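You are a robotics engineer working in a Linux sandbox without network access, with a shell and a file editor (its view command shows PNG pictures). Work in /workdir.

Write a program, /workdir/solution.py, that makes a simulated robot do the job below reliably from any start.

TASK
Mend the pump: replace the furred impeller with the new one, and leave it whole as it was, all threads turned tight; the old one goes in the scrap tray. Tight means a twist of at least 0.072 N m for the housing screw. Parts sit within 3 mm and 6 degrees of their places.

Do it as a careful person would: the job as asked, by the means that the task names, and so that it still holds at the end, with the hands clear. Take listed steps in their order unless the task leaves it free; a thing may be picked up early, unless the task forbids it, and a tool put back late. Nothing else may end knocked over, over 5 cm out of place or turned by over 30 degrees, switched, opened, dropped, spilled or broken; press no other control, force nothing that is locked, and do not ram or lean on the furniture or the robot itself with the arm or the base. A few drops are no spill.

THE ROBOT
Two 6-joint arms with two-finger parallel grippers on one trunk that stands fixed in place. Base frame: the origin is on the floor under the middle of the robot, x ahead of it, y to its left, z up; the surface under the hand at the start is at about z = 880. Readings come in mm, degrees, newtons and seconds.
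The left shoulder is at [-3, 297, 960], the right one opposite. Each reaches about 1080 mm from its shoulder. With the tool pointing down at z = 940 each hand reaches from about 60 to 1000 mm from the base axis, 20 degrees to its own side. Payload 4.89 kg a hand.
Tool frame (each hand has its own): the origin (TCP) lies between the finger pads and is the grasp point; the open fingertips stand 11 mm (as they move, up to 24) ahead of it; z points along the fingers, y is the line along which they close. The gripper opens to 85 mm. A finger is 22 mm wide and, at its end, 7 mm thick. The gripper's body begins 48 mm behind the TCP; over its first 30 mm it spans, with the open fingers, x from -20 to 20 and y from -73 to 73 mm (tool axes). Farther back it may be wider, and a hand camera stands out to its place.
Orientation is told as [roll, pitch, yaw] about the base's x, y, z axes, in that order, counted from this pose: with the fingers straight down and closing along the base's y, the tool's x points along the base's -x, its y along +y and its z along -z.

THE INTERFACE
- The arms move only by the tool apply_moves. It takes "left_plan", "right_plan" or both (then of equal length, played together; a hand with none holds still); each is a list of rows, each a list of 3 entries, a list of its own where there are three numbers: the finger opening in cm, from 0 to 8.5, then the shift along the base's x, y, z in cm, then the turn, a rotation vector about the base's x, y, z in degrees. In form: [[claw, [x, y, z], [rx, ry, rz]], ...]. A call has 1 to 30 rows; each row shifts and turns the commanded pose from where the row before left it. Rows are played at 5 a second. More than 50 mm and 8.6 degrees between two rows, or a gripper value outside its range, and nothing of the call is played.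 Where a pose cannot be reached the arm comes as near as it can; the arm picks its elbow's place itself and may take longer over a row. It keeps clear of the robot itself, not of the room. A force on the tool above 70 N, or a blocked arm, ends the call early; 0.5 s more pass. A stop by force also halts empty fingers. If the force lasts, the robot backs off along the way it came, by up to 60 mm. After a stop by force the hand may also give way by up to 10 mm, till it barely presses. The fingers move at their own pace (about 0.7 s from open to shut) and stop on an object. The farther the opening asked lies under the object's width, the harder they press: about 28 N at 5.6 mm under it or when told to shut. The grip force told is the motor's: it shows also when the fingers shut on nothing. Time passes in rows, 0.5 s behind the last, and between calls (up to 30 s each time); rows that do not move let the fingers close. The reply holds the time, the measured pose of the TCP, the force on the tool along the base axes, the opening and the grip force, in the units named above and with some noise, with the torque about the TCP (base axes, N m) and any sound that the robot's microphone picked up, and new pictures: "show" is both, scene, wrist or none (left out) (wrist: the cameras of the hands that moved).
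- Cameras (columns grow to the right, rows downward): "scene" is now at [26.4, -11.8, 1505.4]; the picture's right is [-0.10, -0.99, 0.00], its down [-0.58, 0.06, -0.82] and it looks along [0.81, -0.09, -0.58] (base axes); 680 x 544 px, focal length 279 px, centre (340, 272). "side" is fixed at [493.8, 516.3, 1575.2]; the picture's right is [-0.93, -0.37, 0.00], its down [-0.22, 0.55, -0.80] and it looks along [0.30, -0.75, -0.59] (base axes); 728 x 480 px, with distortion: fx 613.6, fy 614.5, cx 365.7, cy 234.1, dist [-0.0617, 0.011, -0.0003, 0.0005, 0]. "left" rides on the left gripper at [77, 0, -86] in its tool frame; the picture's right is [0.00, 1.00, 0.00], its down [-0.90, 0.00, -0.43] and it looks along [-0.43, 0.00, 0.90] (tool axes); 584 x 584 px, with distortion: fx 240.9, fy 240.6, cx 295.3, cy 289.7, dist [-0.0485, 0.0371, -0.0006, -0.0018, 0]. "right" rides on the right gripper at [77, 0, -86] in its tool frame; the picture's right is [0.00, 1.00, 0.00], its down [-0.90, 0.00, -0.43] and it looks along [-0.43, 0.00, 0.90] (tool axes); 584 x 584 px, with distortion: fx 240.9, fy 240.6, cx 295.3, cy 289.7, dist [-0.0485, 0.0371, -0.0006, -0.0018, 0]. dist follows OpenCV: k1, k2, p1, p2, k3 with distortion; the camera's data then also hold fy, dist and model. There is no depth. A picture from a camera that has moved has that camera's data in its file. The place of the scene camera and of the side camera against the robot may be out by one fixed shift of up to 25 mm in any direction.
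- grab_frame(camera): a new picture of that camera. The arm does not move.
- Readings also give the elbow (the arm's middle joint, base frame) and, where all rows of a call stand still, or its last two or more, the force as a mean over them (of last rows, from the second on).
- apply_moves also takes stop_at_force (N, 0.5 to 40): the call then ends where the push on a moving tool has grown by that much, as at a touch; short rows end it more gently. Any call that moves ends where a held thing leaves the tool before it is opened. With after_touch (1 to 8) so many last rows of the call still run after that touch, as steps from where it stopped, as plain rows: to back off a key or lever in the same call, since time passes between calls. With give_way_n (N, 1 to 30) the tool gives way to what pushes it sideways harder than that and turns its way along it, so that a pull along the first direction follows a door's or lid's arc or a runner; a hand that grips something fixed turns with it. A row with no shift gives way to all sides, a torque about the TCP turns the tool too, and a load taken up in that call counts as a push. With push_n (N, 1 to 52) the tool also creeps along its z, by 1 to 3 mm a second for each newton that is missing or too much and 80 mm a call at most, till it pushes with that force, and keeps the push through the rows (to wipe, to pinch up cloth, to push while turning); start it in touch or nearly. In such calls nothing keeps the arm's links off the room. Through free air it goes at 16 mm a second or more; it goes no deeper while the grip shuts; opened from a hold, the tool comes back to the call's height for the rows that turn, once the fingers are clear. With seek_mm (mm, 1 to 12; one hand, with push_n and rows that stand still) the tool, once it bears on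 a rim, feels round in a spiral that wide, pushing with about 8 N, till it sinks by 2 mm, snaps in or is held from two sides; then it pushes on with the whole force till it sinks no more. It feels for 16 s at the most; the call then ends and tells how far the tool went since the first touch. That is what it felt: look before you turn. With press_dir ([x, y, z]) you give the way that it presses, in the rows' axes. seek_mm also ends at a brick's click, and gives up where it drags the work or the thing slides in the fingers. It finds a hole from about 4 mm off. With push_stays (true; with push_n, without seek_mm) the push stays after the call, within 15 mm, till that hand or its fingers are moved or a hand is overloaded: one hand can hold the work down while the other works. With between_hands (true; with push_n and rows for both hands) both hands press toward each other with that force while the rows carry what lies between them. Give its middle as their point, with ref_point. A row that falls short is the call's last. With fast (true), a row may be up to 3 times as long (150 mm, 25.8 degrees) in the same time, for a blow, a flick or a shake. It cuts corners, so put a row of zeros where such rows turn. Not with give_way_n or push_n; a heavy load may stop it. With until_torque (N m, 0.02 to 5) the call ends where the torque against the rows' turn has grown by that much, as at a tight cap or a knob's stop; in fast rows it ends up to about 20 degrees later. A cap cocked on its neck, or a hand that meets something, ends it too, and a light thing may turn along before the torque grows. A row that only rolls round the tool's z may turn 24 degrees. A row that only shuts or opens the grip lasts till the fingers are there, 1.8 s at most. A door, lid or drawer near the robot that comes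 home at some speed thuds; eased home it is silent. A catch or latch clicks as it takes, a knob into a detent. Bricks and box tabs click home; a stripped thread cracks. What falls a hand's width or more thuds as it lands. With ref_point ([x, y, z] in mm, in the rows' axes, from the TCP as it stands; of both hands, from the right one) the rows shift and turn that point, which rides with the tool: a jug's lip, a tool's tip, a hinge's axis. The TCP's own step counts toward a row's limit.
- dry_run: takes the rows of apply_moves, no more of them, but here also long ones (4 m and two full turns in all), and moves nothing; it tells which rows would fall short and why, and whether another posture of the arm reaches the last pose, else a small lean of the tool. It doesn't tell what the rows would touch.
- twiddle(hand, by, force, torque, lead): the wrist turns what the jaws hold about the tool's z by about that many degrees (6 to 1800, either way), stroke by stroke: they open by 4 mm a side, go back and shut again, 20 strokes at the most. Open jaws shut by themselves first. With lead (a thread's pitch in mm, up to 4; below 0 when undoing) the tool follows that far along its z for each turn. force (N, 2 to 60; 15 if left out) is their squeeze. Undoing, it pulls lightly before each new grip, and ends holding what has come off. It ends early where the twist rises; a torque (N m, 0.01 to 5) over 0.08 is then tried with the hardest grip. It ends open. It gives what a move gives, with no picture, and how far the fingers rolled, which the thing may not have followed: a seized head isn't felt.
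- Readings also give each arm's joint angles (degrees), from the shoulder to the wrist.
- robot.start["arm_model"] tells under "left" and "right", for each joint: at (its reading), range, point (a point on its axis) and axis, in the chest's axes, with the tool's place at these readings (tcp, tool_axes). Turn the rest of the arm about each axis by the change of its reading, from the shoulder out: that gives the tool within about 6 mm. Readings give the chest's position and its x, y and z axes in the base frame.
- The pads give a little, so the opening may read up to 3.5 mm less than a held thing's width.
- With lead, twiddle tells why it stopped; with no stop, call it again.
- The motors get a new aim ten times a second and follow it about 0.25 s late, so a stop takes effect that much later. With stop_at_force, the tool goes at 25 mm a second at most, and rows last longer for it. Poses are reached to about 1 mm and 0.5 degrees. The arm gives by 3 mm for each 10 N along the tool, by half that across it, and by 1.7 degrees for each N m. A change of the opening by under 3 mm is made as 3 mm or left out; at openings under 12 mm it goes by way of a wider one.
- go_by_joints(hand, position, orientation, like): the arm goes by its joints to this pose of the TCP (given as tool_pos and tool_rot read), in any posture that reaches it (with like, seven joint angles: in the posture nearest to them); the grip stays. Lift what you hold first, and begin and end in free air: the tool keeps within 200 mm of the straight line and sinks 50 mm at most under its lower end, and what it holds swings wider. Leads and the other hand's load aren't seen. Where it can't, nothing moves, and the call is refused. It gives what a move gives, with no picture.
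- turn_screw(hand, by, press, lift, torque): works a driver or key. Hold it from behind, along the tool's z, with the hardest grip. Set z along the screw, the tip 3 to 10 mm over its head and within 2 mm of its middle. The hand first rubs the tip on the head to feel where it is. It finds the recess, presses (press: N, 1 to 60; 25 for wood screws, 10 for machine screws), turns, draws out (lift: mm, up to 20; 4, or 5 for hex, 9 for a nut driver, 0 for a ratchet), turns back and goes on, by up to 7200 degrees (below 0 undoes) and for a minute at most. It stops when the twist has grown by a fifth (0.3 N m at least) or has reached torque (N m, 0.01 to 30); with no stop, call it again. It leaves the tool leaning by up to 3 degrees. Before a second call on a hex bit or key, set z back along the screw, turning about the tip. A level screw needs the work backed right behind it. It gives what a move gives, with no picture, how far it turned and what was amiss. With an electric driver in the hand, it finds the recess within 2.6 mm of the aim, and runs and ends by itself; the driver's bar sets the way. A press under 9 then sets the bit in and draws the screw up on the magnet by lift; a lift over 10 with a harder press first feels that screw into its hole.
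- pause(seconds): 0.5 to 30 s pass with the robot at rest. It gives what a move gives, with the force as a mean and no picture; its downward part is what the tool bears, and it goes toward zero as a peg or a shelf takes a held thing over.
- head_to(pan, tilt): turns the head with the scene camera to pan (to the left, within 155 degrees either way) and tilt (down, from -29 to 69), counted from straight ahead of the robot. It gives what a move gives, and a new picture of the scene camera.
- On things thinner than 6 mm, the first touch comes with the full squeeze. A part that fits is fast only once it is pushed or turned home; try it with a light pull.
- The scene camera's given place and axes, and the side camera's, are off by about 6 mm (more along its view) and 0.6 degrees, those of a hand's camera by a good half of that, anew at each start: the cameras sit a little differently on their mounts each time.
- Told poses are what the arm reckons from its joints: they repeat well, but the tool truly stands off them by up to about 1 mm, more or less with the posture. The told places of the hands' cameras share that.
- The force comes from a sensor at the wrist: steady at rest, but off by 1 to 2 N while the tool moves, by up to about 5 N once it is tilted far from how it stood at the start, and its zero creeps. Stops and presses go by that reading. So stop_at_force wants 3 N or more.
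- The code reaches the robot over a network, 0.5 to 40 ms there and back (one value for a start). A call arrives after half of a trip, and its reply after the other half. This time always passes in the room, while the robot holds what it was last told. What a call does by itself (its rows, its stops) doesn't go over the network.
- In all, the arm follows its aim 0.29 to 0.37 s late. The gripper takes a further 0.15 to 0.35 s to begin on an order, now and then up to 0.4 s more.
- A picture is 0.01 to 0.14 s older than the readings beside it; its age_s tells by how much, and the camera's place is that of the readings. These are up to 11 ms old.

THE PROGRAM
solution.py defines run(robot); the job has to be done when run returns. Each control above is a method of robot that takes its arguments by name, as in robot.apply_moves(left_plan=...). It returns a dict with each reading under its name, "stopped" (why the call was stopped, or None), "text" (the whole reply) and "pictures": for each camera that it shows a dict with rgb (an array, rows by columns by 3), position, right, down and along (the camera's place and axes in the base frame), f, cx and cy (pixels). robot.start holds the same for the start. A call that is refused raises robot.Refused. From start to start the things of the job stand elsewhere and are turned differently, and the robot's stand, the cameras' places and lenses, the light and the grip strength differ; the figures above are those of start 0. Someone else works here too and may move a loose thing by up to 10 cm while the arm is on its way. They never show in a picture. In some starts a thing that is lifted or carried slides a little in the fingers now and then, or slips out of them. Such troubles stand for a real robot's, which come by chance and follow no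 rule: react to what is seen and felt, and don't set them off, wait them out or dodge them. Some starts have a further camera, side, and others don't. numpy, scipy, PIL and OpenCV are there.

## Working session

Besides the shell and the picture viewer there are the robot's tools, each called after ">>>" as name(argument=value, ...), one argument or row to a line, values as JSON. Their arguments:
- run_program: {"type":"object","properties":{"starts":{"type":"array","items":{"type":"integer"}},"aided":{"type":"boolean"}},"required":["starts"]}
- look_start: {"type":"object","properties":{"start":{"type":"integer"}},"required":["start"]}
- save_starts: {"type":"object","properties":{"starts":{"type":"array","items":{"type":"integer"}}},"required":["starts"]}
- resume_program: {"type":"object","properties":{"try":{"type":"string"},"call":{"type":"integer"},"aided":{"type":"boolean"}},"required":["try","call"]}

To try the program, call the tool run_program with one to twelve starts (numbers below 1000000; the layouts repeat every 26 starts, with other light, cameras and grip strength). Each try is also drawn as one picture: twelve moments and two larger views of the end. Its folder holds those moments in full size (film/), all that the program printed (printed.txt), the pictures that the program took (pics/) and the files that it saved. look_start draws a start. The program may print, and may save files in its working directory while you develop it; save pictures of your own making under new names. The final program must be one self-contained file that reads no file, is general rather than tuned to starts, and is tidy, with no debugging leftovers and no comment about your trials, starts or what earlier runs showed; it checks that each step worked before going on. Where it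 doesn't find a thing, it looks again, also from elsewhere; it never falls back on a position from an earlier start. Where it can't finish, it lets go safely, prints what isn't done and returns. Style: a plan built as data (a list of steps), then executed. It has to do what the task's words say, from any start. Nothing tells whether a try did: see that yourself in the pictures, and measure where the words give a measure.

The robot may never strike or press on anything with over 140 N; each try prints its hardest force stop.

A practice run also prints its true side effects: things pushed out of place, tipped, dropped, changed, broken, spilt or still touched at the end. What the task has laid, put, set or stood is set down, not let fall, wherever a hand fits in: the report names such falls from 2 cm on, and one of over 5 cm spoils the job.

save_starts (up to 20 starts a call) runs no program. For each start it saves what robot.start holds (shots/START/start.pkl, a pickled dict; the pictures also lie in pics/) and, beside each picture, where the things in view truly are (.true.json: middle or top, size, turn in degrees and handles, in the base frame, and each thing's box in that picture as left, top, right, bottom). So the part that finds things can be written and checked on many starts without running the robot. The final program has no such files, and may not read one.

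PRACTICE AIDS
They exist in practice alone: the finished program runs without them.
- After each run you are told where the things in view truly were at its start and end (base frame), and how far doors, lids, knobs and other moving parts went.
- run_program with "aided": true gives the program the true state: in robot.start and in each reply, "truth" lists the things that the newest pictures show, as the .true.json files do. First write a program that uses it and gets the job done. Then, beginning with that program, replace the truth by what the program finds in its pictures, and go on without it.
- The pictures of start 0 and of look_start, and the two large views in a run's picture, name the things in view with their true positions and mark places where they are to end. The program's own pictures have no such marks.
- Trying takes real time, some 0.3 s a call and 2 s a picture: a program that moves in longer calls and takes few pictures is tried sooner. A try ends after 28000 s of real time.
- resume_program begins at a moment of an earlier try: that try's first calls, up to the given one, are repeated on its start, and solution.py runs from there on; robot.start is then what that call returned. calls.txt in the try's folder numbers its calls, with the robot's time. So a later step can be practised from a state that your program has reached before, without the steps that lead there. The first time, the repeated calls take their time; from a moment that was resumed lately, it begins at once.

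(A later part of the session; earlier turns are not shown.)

```bash
cd /workdir && for s in 312 313 316 317 318 320 323 324 325; do echo "== $s"; awk '/^CYCLE/{p=1} p' runs/046_start$s/log.txt | awk '/^CYCLE/{q=1;n=0} /^EXC/{q=0} /^grip for/{q=0} q' | grep "^CYCLE\|^LAID\|speck\|room\|^grip t.*op [89]\.\|ease\|left \[.*\]$\|mid\|T housing screw.* \(9[78].\)\.0\]" | awk '/ease/{e=$2; next} /speck/{if($NF<0.5) next} /^grip/{print "      grip op", $(NF-4); next} {if(e!=""){print "      probes", e+1; e=""} print}' | cut -c1-90 | head -40; done
```

```text
== 312
CYCLE -1 (-110, 40) 306.14 t 583.2
      grip op 8.7
LAID [685.86 -79.44 880.51] 270
    T housing screw [795.0, -72.0, 962.0] 176.0 0 [954.0, 970.0]
    T housing screw [795.0, -72.0, 962.0] 176.0 0 [954.0, 970.0]
      speck 0 [683.02 -79.97 895.69] -88.24 0.8
      speck 0 [ 711.26 -289.07  895.34] 55.3 0.56
      speck -10.0 [686.24 -74.7  885.46] -88.31 0.82
      speck -10.0 [ 714.84 -290.29  885.47] 62.05 0.62
      speck 0 [684.29 -74.51 895.44] -95.44 0.51
      speck -10.0 [685.16 -73.42 885.41] -90.58 0.53
      room True
      grip op 8.7
    T housing screw [795.0, -72.0, 962.0] 176.0 0 [954.0, 970.0]
    T housing screw [797.0, -183.0, 984.0] 166.0 1 [976.0, 992.0]
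      mid [ 797.01 -182.59  984.48]
      probes 1
      left [-0.21  0.67 -2.4 ]
    T housing screw [795.0, -72.0, 962.0] 176.0 0 [954.0, 970.0]
    T housing screw [795.0, -168.0, 962.0] 165.0 0 [954.0, 970.0]
CYCLE 1 (-100, 130) 164.14 t 725.6
      grip op 8.7
LAID [695.99  10.55 880.51] 165
    T housing screw [795.0, -168.0, 962.0] 165.0 0 [954.0, 970.0]
    T housing screw [795.0, -168.0, 962.0] 165.0 0 [954.0, 970.0]
      speck -10.0 [ 869.59 -118.65  885.36] 136.52 0.65
      speck 0 [ 701.27 -292.02  895.22] -7.96 0.76
      speck 0 [ 709.26 -305.57  895.16] 117.72 0.67
      speck -10.0 [ 704.47 -298.51  885.35] -8.24 0.82
      speck 0 [ 798.27 -119.73  895.47] -107.54 0.7
      speck -10.0 [ 666.29 -371.05  885.47] -97.41 0.58
      speck -10.0 [ 703.82 -297.89  885.36] -7.83 0.85
      speck -10.0 [ 810.5  -117.64  885.58] 13.97 0.69
      speck -10.0 [ 871.3  -115.22  885.42] 123.08 0.6
      speck 0 [ 712.02 -302.28  895.16] 135.87 0.51
      speck 0 [ 727.09 -281.05  895.43] 45.46 0.65
      speck -10.0 [ 734.62 -285.24  885.59] 41.58 0.65
CYCLE -1 (-120, -60) 106.91 t 817.0
      grip op 8.7
LAID [ 675.71 -179.42  880.51] 105
== 313
CYCLE 1 (-110, -40) 236.53 t 856.0
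      grip op 8.8
LAID [685.07 -10.6  880.02] 210
    T housing screw [795.0, -18.0, 962.0] 97.0 0 [954.0, 970.0]
    T housing screw [795.0, -18.0, 962.0] 97.0 0 [954.0, 970.0]
      speck 0 [686.55  -3.7  894.87] -152.12 0.78
      speck -10.0 [689.68  -8.46 884.93] -150.74 0.8
      speck -10.0 [800.05  76.09 884.97] 72.42 0.53
      speck 0 [690.64  -7.11 894.87] -153.39 0.6
      speck -10.0 [690.51  -7.14 884.92] -152.32 0.67
      room True
      grip op 8.8
    T housing screw [796.0, 92.0, 984.0] -136.0 1 [976.0, 992.0]
    T housing screw [795.0, -18.0, 962.0] 97.0 0 [954.0, 970.0]
      mid [795.52  92.22 984.48]
      probes 1
      left [0.7  0.38 0.5 ]
    T housing screw [796.0, 78.0, 962.0] -136.0 0 [954.0, 970.0]
    T housing screw [795.0, -18.0, 962.0] 97.0 0 [954.0, 970.0]
CYCLE -1 (-160, 20) 83.75 t 957.3
      grip op 8.8
LAID [635.07  49.39 880.02] 90
    T housing screw [796.0, 77.0, 962.0] -136.0 0 [954.0, 970.0]
    T housing screw [796.0, 77.0, 962.0] -136.0 0 [954.0, 970.0]
      speck 0 [632.39  39.13 894.9 ] 96.02 0.8
      speck -10.0 [633.63  43.34 885.  ] 93.77 0.81
      speck 0 [633.87  44.06 894.94] 94.67 0.54
      speck -10.0 [633.85  43.95 884.9 ] 93.66 0.58
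      room True
      grip op 8.8
    T housing screw [796.0, 77.0, 962.0] -136.0 0 [954.0, 970.0]
    T housing screw [795.0, -35.0, 983.0] 75.0 2 [975.0, 991.0]
      mid [794.65 -34.56 983.3 ]
      probes 1
      left [-0.11  0.54 -1.99]
    T housing screw [795.0, 77.0, 962.0] -136.0 0 [954.0, 970.0]
    T housing screw [794.0, -19.0, 962.0] 75.0 0 [954.0, 970.0]
      speck 0 [ 715.84 -140.79  895.01] -84.68 0.64
      speck -10.0 [ 718.75 -142.18  884.89] -9.7 0.62
      speck -10.0 [ 704.7  -113.82  884.9 ] -151.79 0.77
== 316
CYCLE -1 (-110, 40) 7.5 t 841.4
      grip op 9.0
LAID [734.63 -80.86 877.9 ] 90
    T housing screw [845.0, -72.0, 962.0] -180.0 0 [954.0, 970.0]
    T housing screw [845.0, -72.0, 962.0] -180.0 0 [954.0, 970.0]
CYCLE 1 (-95, 10) 154.39 t 1083.2
LAID [ 749.49 -110.93  877.9 ] 180
      speck 0 [734.03 -79.37 892.82] 93.52 0.6
      speck 0 [ 837.72 -125.76  892.91] 109.62 0.53
      speck -10.0 [733.87 -85.79 882.87] 101.43 0.64
      speck -10.0 [ 841.09 -133.32  882.98] 111.88 0.53
      speck 0 [734.38 -85.06 892.74] 91.38 0.64
      speck -10.0 [734.57 -84.38 882.77] 94.01 0.65
      room False
      speck 0 [732.52 -82.3  892.71] 88.69 0.94
      speck -10.0 [735.63 -84.88 882.93] 87.62 0.85
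      speck 0 [734.59 -84.95 892.73] 90.31 0.64
      speck -10.0 [734.5  -84.36 882.77] 94.2 0.71
      room False
      speck 0 [731.05 -84.84 892.8 ] 93.26 0.87
      speck -10.0 [ 683.36 -310.56  882.91] 37.0 0.56
      speck -10.0 [735.39 -84.34 882.73] 91.85 0.87
      speck 0 [734.48 -85.03 892.74] 91.99 0.51
      speck -10.0 [734.76 -84.44 882.79] 92.83 0.65
      room False
      speck -10.0 [ 830.82 -194.68  882.69] -72.96 0.55
      probes 1
      left [0.07 0.16 0.94]
    T housing screw [845.0, -72.0, 962.0] 180.0 0 [954.0, 970.0]
    T housing screw [845.0, -72.0, 962.0] 180.0 0 [954.0, 970.0]
CYCLE -1 (-50, -100) 316.75 t 1252.4
== 317
CYCLE 1 (-120, 60) 110.03 t 755.3
      grip op 8.8
LAID [674.81  89.23 879.62] 105
    T housing screw [795.0, -18.0, 962.0] 130.0 0 [954.0, 970.0]
      speck 0 [677.93  87.34 894.48] 102.79 0.73
      speck -10.0 [676.16  84.1  884.5 ] 97.11 0.87
      speck 0 [676.64  83.34 894.46] 104.62 0.54
      speck -10.0 [676.45  83.8  884.52] 106.03 0.71
      room True
      grip op 8.8
    T housing screw [796.0, 93.0, 983.0] 163.0 1 [975.0, 991.0]
      mid [795.47  91.75 983.77]
      probes 1
      left [ 0.67 -0.52 -0.12]
    T housing screw [796.0, 78.0, 962.0] 166.0 0 [954.0, 970.0]
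    T housing screw [796.0, -18.0, 962.0] 130.0 0 [954.0, 970.0]
CYCLE -1 (-50, -100) 323.33 t 860.4
      grip op 8.8
LAID [744.67 -70.83 889.62] 270
    T housing screw [796.0, 78.0, 962.0] 166.0 0 [954.0, 970.0]
    T housing screw [796.0, 78.0, 962.0] 166.0 0 [954.0, 970.0]
      speck 0 [ 705.44 -137.71  894.53] 20.72 0.62
      speck -10.0 [590.98  98.53 884.48] 129.19 0.64
      speck -10.0 [ 708.85 -140.21  884.48] 20.92 0.54
      speck 0 [588.22 225.42 894.59] 169.37 0.51
      speck -10.0 [587.74 230.72 884.65] 170.92 0.65
      speck -10.0 [796.13  40.93 884.59] -103.25 0.51
      speck -10.0 [847.61  98.66 884.48] -21.64 0.73
CYCLE 1 (-160, -20) 299.36 t 1087.4
      grip op 8.8
LAID [634.74   9.27 879.62] 300
      speck 0 [630.74  17.88 894.49] -66.55 0.71
      speck -10.0 [631.98  13.84 884.55] -65.59 0.8
      speck 0 [632.26  15.04 894.47] -58.4 0.6
      speck -10.0 [632.09  14.31 884.53] -58.65 0.51
      room True
      grip op 8.8
    T housing screw [796.0, 93.0, 983.0] 166.0 3 [975.0, 991.0]
      mid [795.6   91.74 983.05]
      probes 1
== 318
CYCLE -1 (-120, -60) 142.51 t 686.7
      grip op 8.8
LAID [ 674.62 -129.99  879.54] 150
    T housing screw [795.0, -23.0, 962.0] 172.0 0 [954.0, 970.0]
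    T housing screw [795.0, -23.0, 962.0] 172.0 0 [954.0, 970.0]
      speck 0 [ 681.36 -136.08  894.44] 149.68 0.87
      speck -10.0 [ 679.53 -133.3   884.46] 149.74 0.85
      speck 0 [ 679.13 -133.61  894.42] 152.5 0.6
      speck -10.0 [ 679.85 -133.04  884.43] 146.47 0.6
      room True
      grip op 8.8
    T housing screw [795.0, -23.0, 962.0] 172.0 0 [954.0, 970.0]
    T housing screw [797.0, -133.0, 983.0] 170.0 1 [975.0, 991.0]
      mid [ 797.11 -132.6   983.43]
      probes 1
      left [-0.41 -0.34 -1.58]
    T housing screw [795.0, -23.0, 962.0] 172.0 0 [954.0, 970.0]
    T housing screw [796.0, -119.0, 962.0] 170.0 0 [954.0, 970.0]
CYCLE 1 (-95, 10) 19.79 t 825.8
      grip op 8.8
CYCLE -1 (-50, -100) 88.13 t 849.0
      grip op 8.8
== 320
CYCLE -1 (-100, -130) 337.73 t 927.6
LAID [ 694.89 -199.85  879.81] 345
    T housing screw [795.0, -22.0, 962.0] 178.0 0 [954.0, 970.0]
    T housing screw [795.0, -22.0, 962.0] 178.0 0 [954.0, 970.0]
      speck 0 [ 826.88 -165.33  894.74] -129.78 0.91
      speck -10.0 [ 830.55 -163.54  884.76] -129.55 0.87
      speck 0 [ 827.39 -164.99  894.72] -132.26 0.62
      room False
      speck 0 [ 742.3  -239.27  894.75] -32.18 0.64
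      speck 0 [ 757.45 -242.32  894.79] 173.95 0.62
      speck 0 [ 762.26 -200.85  894.53] -176.21 0.53
      speck -10.0 [ 746.47 -247.39  884.85] -125.73 0.6
      speck -10.0 [ 763.44 -245.2   884.92] 173.86 0.62
      speck -10.0 [ 763.19 -202.29  884.91] -176.84 0.62
      speck 0 [788.   -51.29 894.71] -99.47 0.6
      speck -10.0 [791.14 -52.77 884.61] -101.7 0.62
      speck 0 [ 827.01 -165.88  894.65] -136.8 0.76
      speck -10.0 [ 754.45 -218.21  884.7 ] -126.75 0.65
      speck -10.0 [ 828.5  -165.7   884.69] -139.62 0.71
      speck 0 [ 827.14 -164.84  894.66] -135.79 0.56
      speck -10.0 [ 827.37 -165.1   884.69] -136.58 0.65
      room False
CYCLE 1 (-95, 10) 296.15 t 1169.9
      grip op 8.8
CYCLE -1 (-160, 20) 67.61 t 1193.2
LAID [635.3  -49.69 879.81] 75
      speck 0 [ 750.33 -215.95  894.66] 45.67 0.73
      speck -10.0 [ 755.21 -220.82  884.79] 44.46 0.71
      speck 0 [ 740.85 -229.45  894.65] -27.0 0.58
      speck 0 [790.8  -92.69 894.77] -3.75 0.53
      speck -10.0 [ 744.73 -235.47  884.77] -26.18 0.53
      speck -10.0 [ 843.48 -136.62  884.71] 45.66 0.52
      speck 0 [ 741.96 -243.64  894.8 ] -120.59 0.73
      speck -10.0 [ 747.7  -243.51  884.76] -138.49 0.64
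== 323
CYCLE -1 (-120, -60) 208.93 t 668.4
      grip op 8.7
LAID [ 725.7  -179.04  879.77] 210
    T housing screw [845.0, -72.0, 962.0] 163.0 0 [954.0, 970.0]
    T housing screw [845.0, -72.0, 962.0] 163.0 0 [954.0, 970.0]
      speck 0 [ 730.36 -180.24  894.84] -149.31 0.76
      speck -10.0 [ 731.73 -178.09  884.65] -136.59 0.53
      speck 0 [ 729.29 -177.1   894.68] -147.36 0.54
      speck -10.0 [ 729.21 -176.73  884.66] -148.43 0.68
      room True
      grip op 8.7
    T housing screw [845.0, -72.0, 962.0] 163.0 0 [954.0, 970.0]
    T housing screw [847.0, -184.0, 983.0] 135.0 2 [975.0, 992.0]
      mid [ 846.86 -182.82  984.34]
      probes 1
      left [ 0.04 -0.38  0.86]
    T housing screw [845.0, -72.0, 962.0] 163.0 0 [954.0, 970.0]
    T housing screw [846.0, -168.0, 962.0] 135.0 0 [954.0, 970.0]
CYCLE 1 (-160, -20) 190.68 t 809.2
      grip op 8.7
LAID [ 685.5  -139.23  879.77] 195
    T housing screw [846.0, -168.0, 962.0] 135.0 0 [954.0, 970.0]
    T housing screw [846.0, -168.0, 962.0] 135.0 0 [954.0, 970.0]
      speck 0 [ 933.66 -122.24  894.65] 146.24 0.76
      speck -10.0 [ 942.   -129.73  884.74] 146.88 0.76
      speck 0 [ 689.24 -134.56  894.66] -165.0 0.75
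      speck -10.0 [ 690.53 -138.99  884.66] -164.04 0.82
      speck 0 [ 689.84 -137.71  894.67] -164.33 0.58
      speck -10.0 [ 689.86 -137.55  884.65] -165.74 0.58
      room True
      grip op 8.7
    T housing screw [844.0, -57.0, 982.0] 166.0 1 [974.0, 990.0]
    T housing screw [846.0, -168.0, 962.0] 135.0 0 [954.0, 970.0]
      mid [843.23 -56.16 983.82]
      probes 1
      left [ 0.88  0.74 -0.16]
    T housing screw [845.0, -72.0, 962.0] 166.0 0 [954.0, 970.0]
    T housing screw [846.0, -168.0, 962.0] 135.0 0 [954.0, 970.0]
CYCLE -1 (-100, -130) 349.06 t 919.8
      grip op 8.7
== 324
CYCLE -1 (-95, -10) 264.61 t 789.1
      grip op 8.8
CYCLE 1 (-110, -40) 267.33 t 816.4
      grip op 8.8
LAID [ 684.66 -159.93  879.88] 270
      speck -10.0 [ 871.34 -117.84  884.72] 126.28 0.56
      speck 0 [ 683.29 -150.43  894.74] -85.38 0.89
      speck -10.0 [ 686.08 -155.39  884.78] -85.07 0.91
      speck -10.0 [ 684.55 -155.03  884.71] -89.33 0.69
      room True
      grip op 8.8
    T housing screw [795.0, -57.0, 983.0] 76.0 0 [975.0, 991.0]
      mid [795.27 -57.25 983.69]
      probes 1
      left [ 0.06 -0.44 -1.29]
    T housing screw [795.0, -72.0, 962.0] 76.0 0 [954.0, 970.0]
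      speck 0 [ 712.3  -257.1   894.85] 135.17 0.65
      speck -10.0 [ 711.4  -257.15  884.79] 135.32 0.69
      speck -10.0 [ 723.41 -236.26  884.79] 104.37 0.51
      speck 0 [ 786.37 -165.51  894.63] 165.93 0.67
      speck -10.0 [598.67 -53.26 884.74] 91.75 0.69
      speck -10.0 [ 793.21 -164.18  884.52] 170.3 0.76
      speck 0 [ 824.01 -447.36  894.85] 88.42 0.56
CYCLE -1 (-120, -60) 77.26 t 987.9
LAID [ 674.62 -179.92  879.88] 75
    T housing screw [795.0, -72.0, 962.0] 76.0 0 [954.0, 970.0]
    T housing screw [795.0, -72.0, 962.0] 76.0 0 [954.0, 970.0]
      speck -10.0 [ 711.85 -257.31  884.79] 56.86 0.67
      speck -10.0 [ 720.02 -259.57  884.69] -2.29 0.7
      speck 0 [ 786.66 -165.03  894.76] 164.88 0.54
      speck -10.0 [ 794.36 -162.63  884.81] 159.83 0.56
== 325
CYCLE 1 (-110, -40) 181.27 t 1073.6
      grip op 8.7
LAID [684.95 -60.27 879.33] 180
    T housing screw [796.0, -69.0, 962.0] 146.0 0 [954.0, 970.0]
    T housing screw [796.0, -69.0, 962.0] 146.0 0 [954.0, 970.0]
CYCLE -1 (-120, -60) 159.06 t 1284.3
      grip op 8.7
LAID [674.94 -80.27 879.33] 165
    T housing screw [796.0, 28.0, 962.0] 163.0 0 [954.0, 970.0]
    T housing screw [796.0, 28.0, 962.0] 163.0 0 [954.0, 970.0]
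      speck 0 [680.71 -83.8  894.29] 168.18 0.71
      speck -10.0 [678.93 -80.66 884.37] 166.97 0.83
      speck 0 [679.19 -81.21 894.23] 170.6 0.58
      speck -10.0 [679.17 -81.27 884.23] 169.55 0.72
      room True
      grip op 8.7
    T housing screw [796.0, 28.0, 962.0] 163.0 0 [954.0, 970.0]
    T housing screw [795.0, -84.0, 983.0] 135.0 0 [974.0, 991.0]
      mid [795.29 -83.73 983.08]
      probes 1
      left [-0.4  -0.51 -1.1 ]
    T housing screw [796.0, 28.0, 962.0] 164.0 0 [954.0, 970.0]
    T housing screw [796.0, -68.0, 962.0] 135.0 0 [954.0, 970.0]
CYCLE 1 (-50, 100) 306.49 t 1418.7
      grip op 8.7
LAID [745.06  79.68 889.33] 90
    T housing screw [796.0, -68.0, 962.0] 135.0 0 [954.0, 970.0]
    T housing screw [796.0, -68.0, 962.0] 135.0 0 [954.0, 970.0]
      speck 0 [746.25  74.01 894.33] 90.02 0.64
      speck -10.0 [747.26  72.06 884.39] 82.26 0.75
      speck 0 [745.94  73.79 894.16] 90.43 0.67
      room True
      grip op 8.7
    T housing screw [796.0, 43.0, 983.0] 165.0 1 [975.0, 991.0]
    T housing screw [796.0, -68.0, 962.0] 135.0 0 [954.0, 970.0]
      mid [795.8   42.08 983.31]
      probes 1
      left [ 0.04 -0.25  0.12]
    T housing screw [796.0, 28.0, 962.0] 162.0 0 [954.0, 970.0]
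    T housing screw [796.0, -68.0, 962.0] 135.0 0 [954.0, 970.0]
```

```bash
cd /workdir && wc -l src/*.py && cat src/10_geom.py src/20_vision.py
```

```text
  101 src/10_geom.py
  285 src/20_vision.py
  291 src/30_shapes.py
  301 src/40_motion.py
  206 src/50_bench.py
  381 src/60_screws.py
  327 src/70_job.py
   37 src/80_run.py
 1929 total
import math
from collections import Counter
from contextlib import contextmanager
from itertools import product

import cv2
import numpy as np
from scipy.spatial.transform import Rotation

# ---------------------------------------------------------------------------
# Geometry (mm and degrees throughout)
# ---------------------------------------------------------------------------

X, Y, Z = np.eye(3)
FLAT = X + Y  # keeps the level part of a vector
DOWN = np.diag([-1.0, 1.0, -1.0])  # the tool's axes at orientation [0, 0, 0]


class Trouble(Exception):
    """A step did not work out."""


def vec(*values):
    return np.array(values, float)


def unit(v):
    return v / np.linalg.norm(v, axis=-1, keepdims=True)


def norm(v):
    return float(np.linalg.norm(v))


def turn(rotvec):
    return cv2.Rodrigues(np.radians(np.asarray(rotvec, float)))[0]


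def rotvec(matrix):
    return Rotation.from_matrix(matrix).as_rotvec(degrees=True)


def swing(a, b):
    """The shortest turn that takes direction a to direction b."""
    axis = np.cross(unit(a), unit(b))
    if norm(axis) < 1e-9:
        return np.eye(3)
    return turn(unit(axis) * angle_between(a, b))


def angle_between(a, b):
    return math.degrees(math.atan2(norm(np.cross(a, b)), a @ b))


def heading(v):
    return math.degrees(math.atan2(v[1], v[0]))


def wrap(angle, period=360.0):
    return (angle + period / 2) % period - period / 2


class Pose:
    """A rigid transform: pose @ pose composes, pose(points) maps points."""

    def __init__(self, p=(0, 0, 0), R=None):
        self.p = np.array(p, float)
        self.R = np.eye(3) if R is None else R

    def __matmul__(self, other):
        return Pose(self(other.p), self.R @ other.R)

    def __call__(self, points):
        return np.asarray(points, float) @ self.R.T + self.p

    def inverse(self):
        return Pose(-self.R.T @ self.p, self.R.T)

    def shifted(self, by):
        return Pose(self.p + by, self.R)

    def turned(self, matrix, about):
        return Pose(about + matrix @ (self.p - about), matrix @ self.R)

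    def nudged(self, six):
        """Shifted and turned in its own axes."""
        return self @ Pose(six[:3], turn(six[3:]))

    @property
    def yaw(self):
        return heading(self.R[:, 0])

    @property
    def tilt(self):
        return angle_between(self.R[:, 2], Z)


def upright(p, yaw=0.0):
    return Pose(p, turn(Z * yaw))


# ---------------------------------------------------------------------------
# Pictures, and fitting the edges of known shapes to them
# ---------------------------------------------------------------------------


CAMERA = Pose((77.0, 0.0, -85.5), np.array([[0, -0.9026, -0.4305], [1, 0, 0], [0, -0.4305, 0.9026]]))


class View:
    """One picture with its lens and the pose of its camera."""

    def __init__(self, picture, tcp=None, mount=np.zeros(6), grippers=()):
        self.rgb = picture["rgb"]
        self.grippers = grippers  # the pose and the opening of each
        self.smooth = cv2.GaussianBlur(self.rgb.astype(np.float32), (0, 0), 0.6)
        axes = np.array([picture["right"], picture["down"], picture["along"]], float).T
        self.told = Pose(picture["position"], Rotation.from_matrix(axes).as_matrix())
        if tcp is not None:  # a hand's camera: tie it to the reading that the hand moves by
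            self.told.p = tcp - self.told.R @ (CAMERA.R.T @ -CAMERA.p)
        self.pose = self.told.nudged(mount)
        self.focal = vec(picture["f"], picture.get("fy", picture["f"]))
        self.centre = vec(picture["cx"], picture["cy"]) - PIXEL_OFFSET
        self.dist = np.array(picture.get("dist", np.zeros(5)), float)

    def lens(self, q):
        """Pixels of points in the camera's frame; far outside for those out of sight."""
        xy = np.clip(q[..., :2] / np.maximum(q[..., 2:], 1.0), -1.6, 1.6)
        x, y = xy[..., 0], xy[..., 1]
        k1, k2, p1, p2, k3 = self.dist
        r = x * x + y * y
        bent = np.stack([x * k + 2 * p1 * x * y + p2 * (r + 2 * x * x),
                         y * k + p1 * (r + 2 * y * y) + 2 * p2 * x * y], -1)
        return np.where(q[..., 2:] > 1.0, bent * self.focal + self.centre, -1000.0)

    def pixels(self, points):
        return self.lens(self.pose.inverse()(points))

    def ray(self, pixel):
        matrix = np.array([[self.focal[0], 0, self.centre[0]], [0, self.focal[1], self.centre[1]], [0, 0, 1]])
        x, y = cv2.undistortPointsIter(np.array(pixel, float).reshape(1, 1, 2), matrix, self.dist,
                                       None, None, (3, 30, 1e-9)).ravel()
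        return unit(self.pose.R @ vec(x, y, 1))

    def inside(self, pixels, margin=2.0):
        limit = vec(*self.rgb.shape[1::-1]) - 1 - margin
        return np.all((pixels > margin) & (pixels < limit), axis=-1)

    def colours(self, pixels):
        """Colours at a two-dimensional array of pixels."""
        if not pixels.size:
            return np.zeros(pixels.shape[:2] + (3,))
        return cv2.remap(self.smooth, pixels.astype(np.float32), None, cv2.INTER_CUBIC,
                         borderMode=cv2.BORDER_REPLICATE)

    def colours_of(self, points):
        return np.maximum(self.colours(self.pixels(points[None]))[0], 1)

    def flat(self, xs, ys, z):  #D
        pixels = self.pixels(np.stack(np.broadcast_arrays(xs[:, None], ys[None, :], z), -1))  #D
        return self.colours(pixels), self.inside(pixels)  #D

    def past_grippers(self, shape, pose):
        """The shape of a thing at that pose, without the edges that a gripper hides."""
        def visible(eye):
            samples = whole = shape(eye)
            for tool, opening in self.grippers:
                in_tool = tool.inverse() @ pose
                samples = unhidden(samples, eye, lambda points: in_gripper(in_tool(points), opening))
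            return samples if len(samples) > len(whole) / 4 else whole
        return visible


# An edge sample is a row of 12: point, tangent, outward direction, and the mix
# of colours in which the inner side is the brighter one (zeros: unknown).
ANY = vec(0, 0, 0)
LIGHT = vec(0.2, 0.3, 0.5)
WARM = vec(0.5, 0.2, -1.2)
RED = vec(0.8, -0.9, 0.0)
BLUE = vec(-0.8, 0.0, 1.0)


def edge(points, tangents, outward, mix):
    return np.hstack(np.broadcast_arrays(points, tangents, outward, mix))


def line(a, b, outward, mix=ANY, gap=3.0):
    a, b = np.array(a, float), np.array(b, float)
    count = max(2, int(norm(b - a) / gap))
    share = (np.arange(count)[:, None] + 0.5) / count
    return edge(a + share * (b - a), unit(b - a), np.array(outward, float), mix)


def circle(centre, radius, mix=ANY, count=48, axes=(X, Y)):
    angles = np.linspace(0, 2 * np.pi, count, endpoint=False)[:, None]
    out = np.cos(angles) * axes[0] + np.sin(angles) * axes[1]
    along = np.cos(angles) * axes[1] - np.sin(angles) * axes[0]
    return edge(np.array(centre, float) + radius * out, along, out, mix)


def arc(eye, z, radius, outward, mix):
    """The part of a ring round the z axis that faces the eye."""
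    ring = circle(z * Z, radius, mix, 54)
    ring = ring[np.sum(unit((eye - ring[:, :3]) * FLAT) * ring[:, 6:9], axis=1) > 0.55]
    ring[:, 6:9] = outward
    return ring


def rectangle(half_x, half_y, z, mix=ANY, gap=3.0, corner=2.0):
    a, b = half_x - corner, half_y - corner
    return np.vstack([line((s * half_x, -b, z), (s * half_x, b, z), s * X, mix, gap) for s in (-1, 1)]
                     + [line((-a, s * half_y, z), (a, s * half_y, z), s * Y, mix, gap) for s in (-1, 1)])


def spokes(count, inner, outer, half_width, z, mix):
    """Both long edges of spokes round the z axis, of which one lies along y."""
    rows = []
    for angle in np.arange(count) * 360 / count:
        across, along, _ = turn(Z * angle).T
        rows += [line(z * Z + inner * along + s * half_width * across, z * Z + outer * along + s * half_width * across,
                      s * across, mix) for s in (-1, 1)]
    return np.vstack(rows)


def flanks(eye, profile, mix=ANY, gap=3.0):
    """Both outlines of a body round the z axis; profile lists (z, radius)."""
    toward = unit(eye * FLAT)
    across = np.cross(Z, toward)
    rows = []
    for (z0, r0), (z1, r1) in zip(profile, profile[1:]):
        slope = (r1 - r0) / (z1 - z0)
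        facing = (r0 + slope * (eye[2] - z0)) / norm(eye[:2])
        if abs(facing) < 0.95:
            for side in (-1, 1):
                out = facing * toward + side * math.sqrt(1 - facing ** 2) * across
                rows.append(line(out * r0 + z0 * Z, out * r1 + z1 * Z, out, mix, gap))
    return np.vstack(rows) if rows else np.zeros((0, 12))


def faces_eye(samples, eye):
    return np.sum((eye - samples[:, :3]) * samples[:, 6:9], axis=1) > 0


def within(profile, points):
    """Which points lie inside a body round the z axis."""
    heights, radii = np.array(profile, float).T
    return np.hypot(points[..., 0], points[..., 1]) < np.interp(points[..., 2], heights, radii - 0.5, 0, 0)


def in_gripper(points, opening, margin=3.0):
    """Which points in a tool's frame lie in its gripper, or within the margin of it."""
    x, y, z = np.abs(points[..., 0]) - margin, np.abs(points[..., 1]), points[..., 2] - margin
    fingers = (y > opening / 2 - 1) & (y - margin < opening / 2 + 9 + 0.7 * np.maximum(-points[..., 2], 0)) & (z < 23)
    return np.where(z > -49, fingers & (x < np.where(z > -19, 11, 19)), (x < 37) & (y - margin < 57) & (z > -250))


def unhidden(samples, eye, solid):
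    """The samples that the eye sees; solid(points) tells which points lie inside something."""
    way = eye - samples[:, :3]
    length = np.linalg.norm(way, axis=1, keepdims=True)
    steps = np.hstack([np.minimum(np.geomspace(2, 60, 24), length - 30), np.maximum(length - np.arange(30, 160, 4), 2)])
    return samples[~solid(samples[:, None, :3] + steps[..., None] * unit(way)[:, None]).any(axis=1)]


def in_picture(view, seen, samples):
    """Pixels and outward normals of edge samples; seen maps them to the camera's frame."""
    pixels = view.lens(seen(samples[:, :3]))
    along = view.lens(seen(samples[:, :3] + 0.5 * samples[:, 3:6])) - pixels
    out = view.lens(seen(samples[:, :3] + 0.5 * samples[:, 6:9])) - pixels
    normals = along[:, ::-1] * vec(1, -1) / np.maximum(np.linalg.norm(along, axis=1, keepdims=True), 1e-9)
    return pixels, normals * np.sign(np.sum(normals * out, axis=1, keepdims=True))


def contrast(step, mix):
    """How well colour steps (inner minus outer; samples, places, 3) suit their edges."""
    return np.where(mix.any(axis=1)[:, None], np.einsum("nkc,nc->nk", step, mix),
                    np.sqrt(np.mean(step ** 2, axis=-1)))


def find_edges(view, seen, samples, reach, floor=5.0):
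    """For each sample the best edge within reach pixels: (its pixel, normal, found or not)."""
    pixels, normals = in_picture(view, seen, samples)
    offsets = np.arange(-reach - 1, reach + 1.01, 0.5)
    strip = pixels[:, None] + offsets[None, :, None] * normals[:, None]
    sideways = (normals[:, ::-1] * vec(0.8, -0.8))[:, None]
    profile = (view.colours(strip - sideways) + view.colours(strip) + view.colours(strip + sideways)) / 3
    score = contrast(profile[:, :-2] - profile[:, 2:], samples[:, 9:])
    before, here, after = score[:, :-2], score[:, 1:-1], score[:, 2:]
    offsets = offsets[2:-2]
    peaks = np.where((here >= before) & (here > after) & (here > floor),
                     np.sqrt(np.abs(here)) * np.exp(-0.5 * (offsets / reach) ** 2), 0)
    best = (np.arange(len(samples)), peaks.argmax(axis=1))
    bend = np.minimum(before[best] - 2 * here[best] + after[best], -1e-6)
    shift = offsets[best[1]] + np.clip(0.25 * (before[best] - after[best]) / bend, -0.5, 0.5)
    found = (peaks[best] > 0) & view.inside(pixels, reach + 2)
    return pixels + shift[:, None] * normals, normals, found


def fit(terms, spread, reaches=(5, 4, 3, 2, 1.5)):
    """Fit unknowns that start at zero and are expected within their spread.

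    A term is (view, shape, seen): shape(eye) gives the edge samples of a thing in its own
    frame, and seen(unknowns) its pose in the camera's frame. Gives the unknowns and, for
    each term, the share of its samples that lie on an edge."""
    spread = np.array(spread, float)
    free = np.flatnonzero(spread > 0)
    x = np.zeros(len(spread))
    for reach in reaches:
        matches = []
        for view, shape, seen in terms:
            samples = shape(seen(x).inverse().p)
            goal, normals, found = find_edges(view, seen(x), samples, reach)
            matches.append((view, seen, samples[found, :3], goal[found], normals[found], len(samples)))

        def misses(x):
            return [np.sum((view.lens(seen(x)(points)) - goal) * normals, axis=1)
                    for view, seen, points, goal, normals, _ in matches]

        for _ in range(4):
            miss = np.concatenate(misses(x))
            slopes = np.array([(np.concatenate(misses(x + 0.01 * step)) - miss) / 0.01
                               for step in np.eye(len(x))[free]])
            weights = 1 / (1 + (miss / (0.25 * reach)) ** 2) ** 2
            x[free] -= np.linalg.solve((slopes * weights) @ slopes.T + np.diag(spread[free] ** -2),
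                                       (slopes * weights) @ miss + x[free] / spread[free] ** 2)
    return x, [np.sum(np.abs(miss) < 0.8) / max(1, match[-1]) for miss, match in zip(misses(x), matches)]


SEEN = 0.5  # the share of a thing's edges that must be found
LEVEL = vec(10, 10, 0, 0, 0, 10)  # spread of a thing that stands at a known height


def fit_pose(views, shape, guess, spread=LEVEL, reaches=(5, 4, 3, 2, 1.5)):
    """The pose of one thing near a guess, and the share of its edges found in the worst view."""
    terms = [(view, view.past_grippers(shape, guess),
              lambda x, start=view.pose.inverse() @ guess: start.nudged(x)) for view in views]
    x, shares = fit(terms, spread, reaches)
    return guess.nudged(x), float(min(shares))


def level_grid(span, gap):
    line_up = np.arange(-(span // gap), span // gap + 1) * gap
    return np.stack(np.broadcast_arrays(line_up[:, None], line_up[None, :], 0.0), -1)


def scan(view, shape, guess, turns, span, gap):
    """The poses that suit the picture best: the guess, turned in each way and shifted on a level grid."""
    grid = level_grid(span, gap)
    shifts = grid.reshape(-1, 3)
    poses = [Pose(guess.p, matrix @ guess.R) for matrix in turns]
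    scores = []
    for pose in poses:
        samples = shape(pose.inverse()(view.pose.p))
        samples = samples[np.linspace(0, len(samples) - 1, min(len(samples), 90)).astype(int)]
        inner, outer = (view.pixels(pose(samples[:, None, :3] + s * 0.6 * gap * samples[:, None, 6:9]) + shifts)
                        for s in (-1, 1))
        step = (view.colours(inner) - view.colours(outer)) * view.inside(inner)[..., None]
        scores.append(np.tanh(contrast(step, samples[:, 9:]) / 15).sum(axis=0) / max(1, len(samples)))
    best, which = np.max(scores, axis=0), np.argmax(scores, axis=0)
    square = best.reshape(len(grid), -1)
    peaks = np.flatnonzero(square == cv2.dilate(square, np.ones((5, 5))))
    return [poses[which[i]].shifted(shifts[i]) for i in peaks[np.argsort(-best[peaks])]]


def specks(view, place, span):
    """Small things that stand out from a plain level ground within the span round a place: the points of each."""
    points = place + level_grid(span, 0.7)
    pixels = view.pixels(points)
    picture = np.clip(60 * np.log(view.colours(pixels).clip(0) + 20) - 120, 0, 255).astype(np.uint8)
    off = cv2.absdiff(picture, cv2.medianBlur(picture, 29)).max(axis=2).clip(0, 16).astype(np.float32)
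    odd = (cv2.GaussianBlur(off, (0, 0), 1.1) > 8) | ~view.inside(pixels)
    _, labels, stats, _ = cv2.connectedComponentsWithStats(odd.astype(np.uint8))
    return [points[labels == label] for label, area in enumerate(stats[:, cv2.CC_STAT_AREA]) if 100 < area < 500]


def yaws(step, limit):
    return [turn(Z * angle) for angle in np.arange(-limit, limit, step)]


def tilted(turns, angle):
    """The turns, each also tilted by the angle to all sides."""
    tilts = [np.eye(3)] + [turn(matrix @ X * angle) for matrix in yaws(45, 180)]
    return [tilt @ matrix for tilt in tilts for matrix in turns]
```

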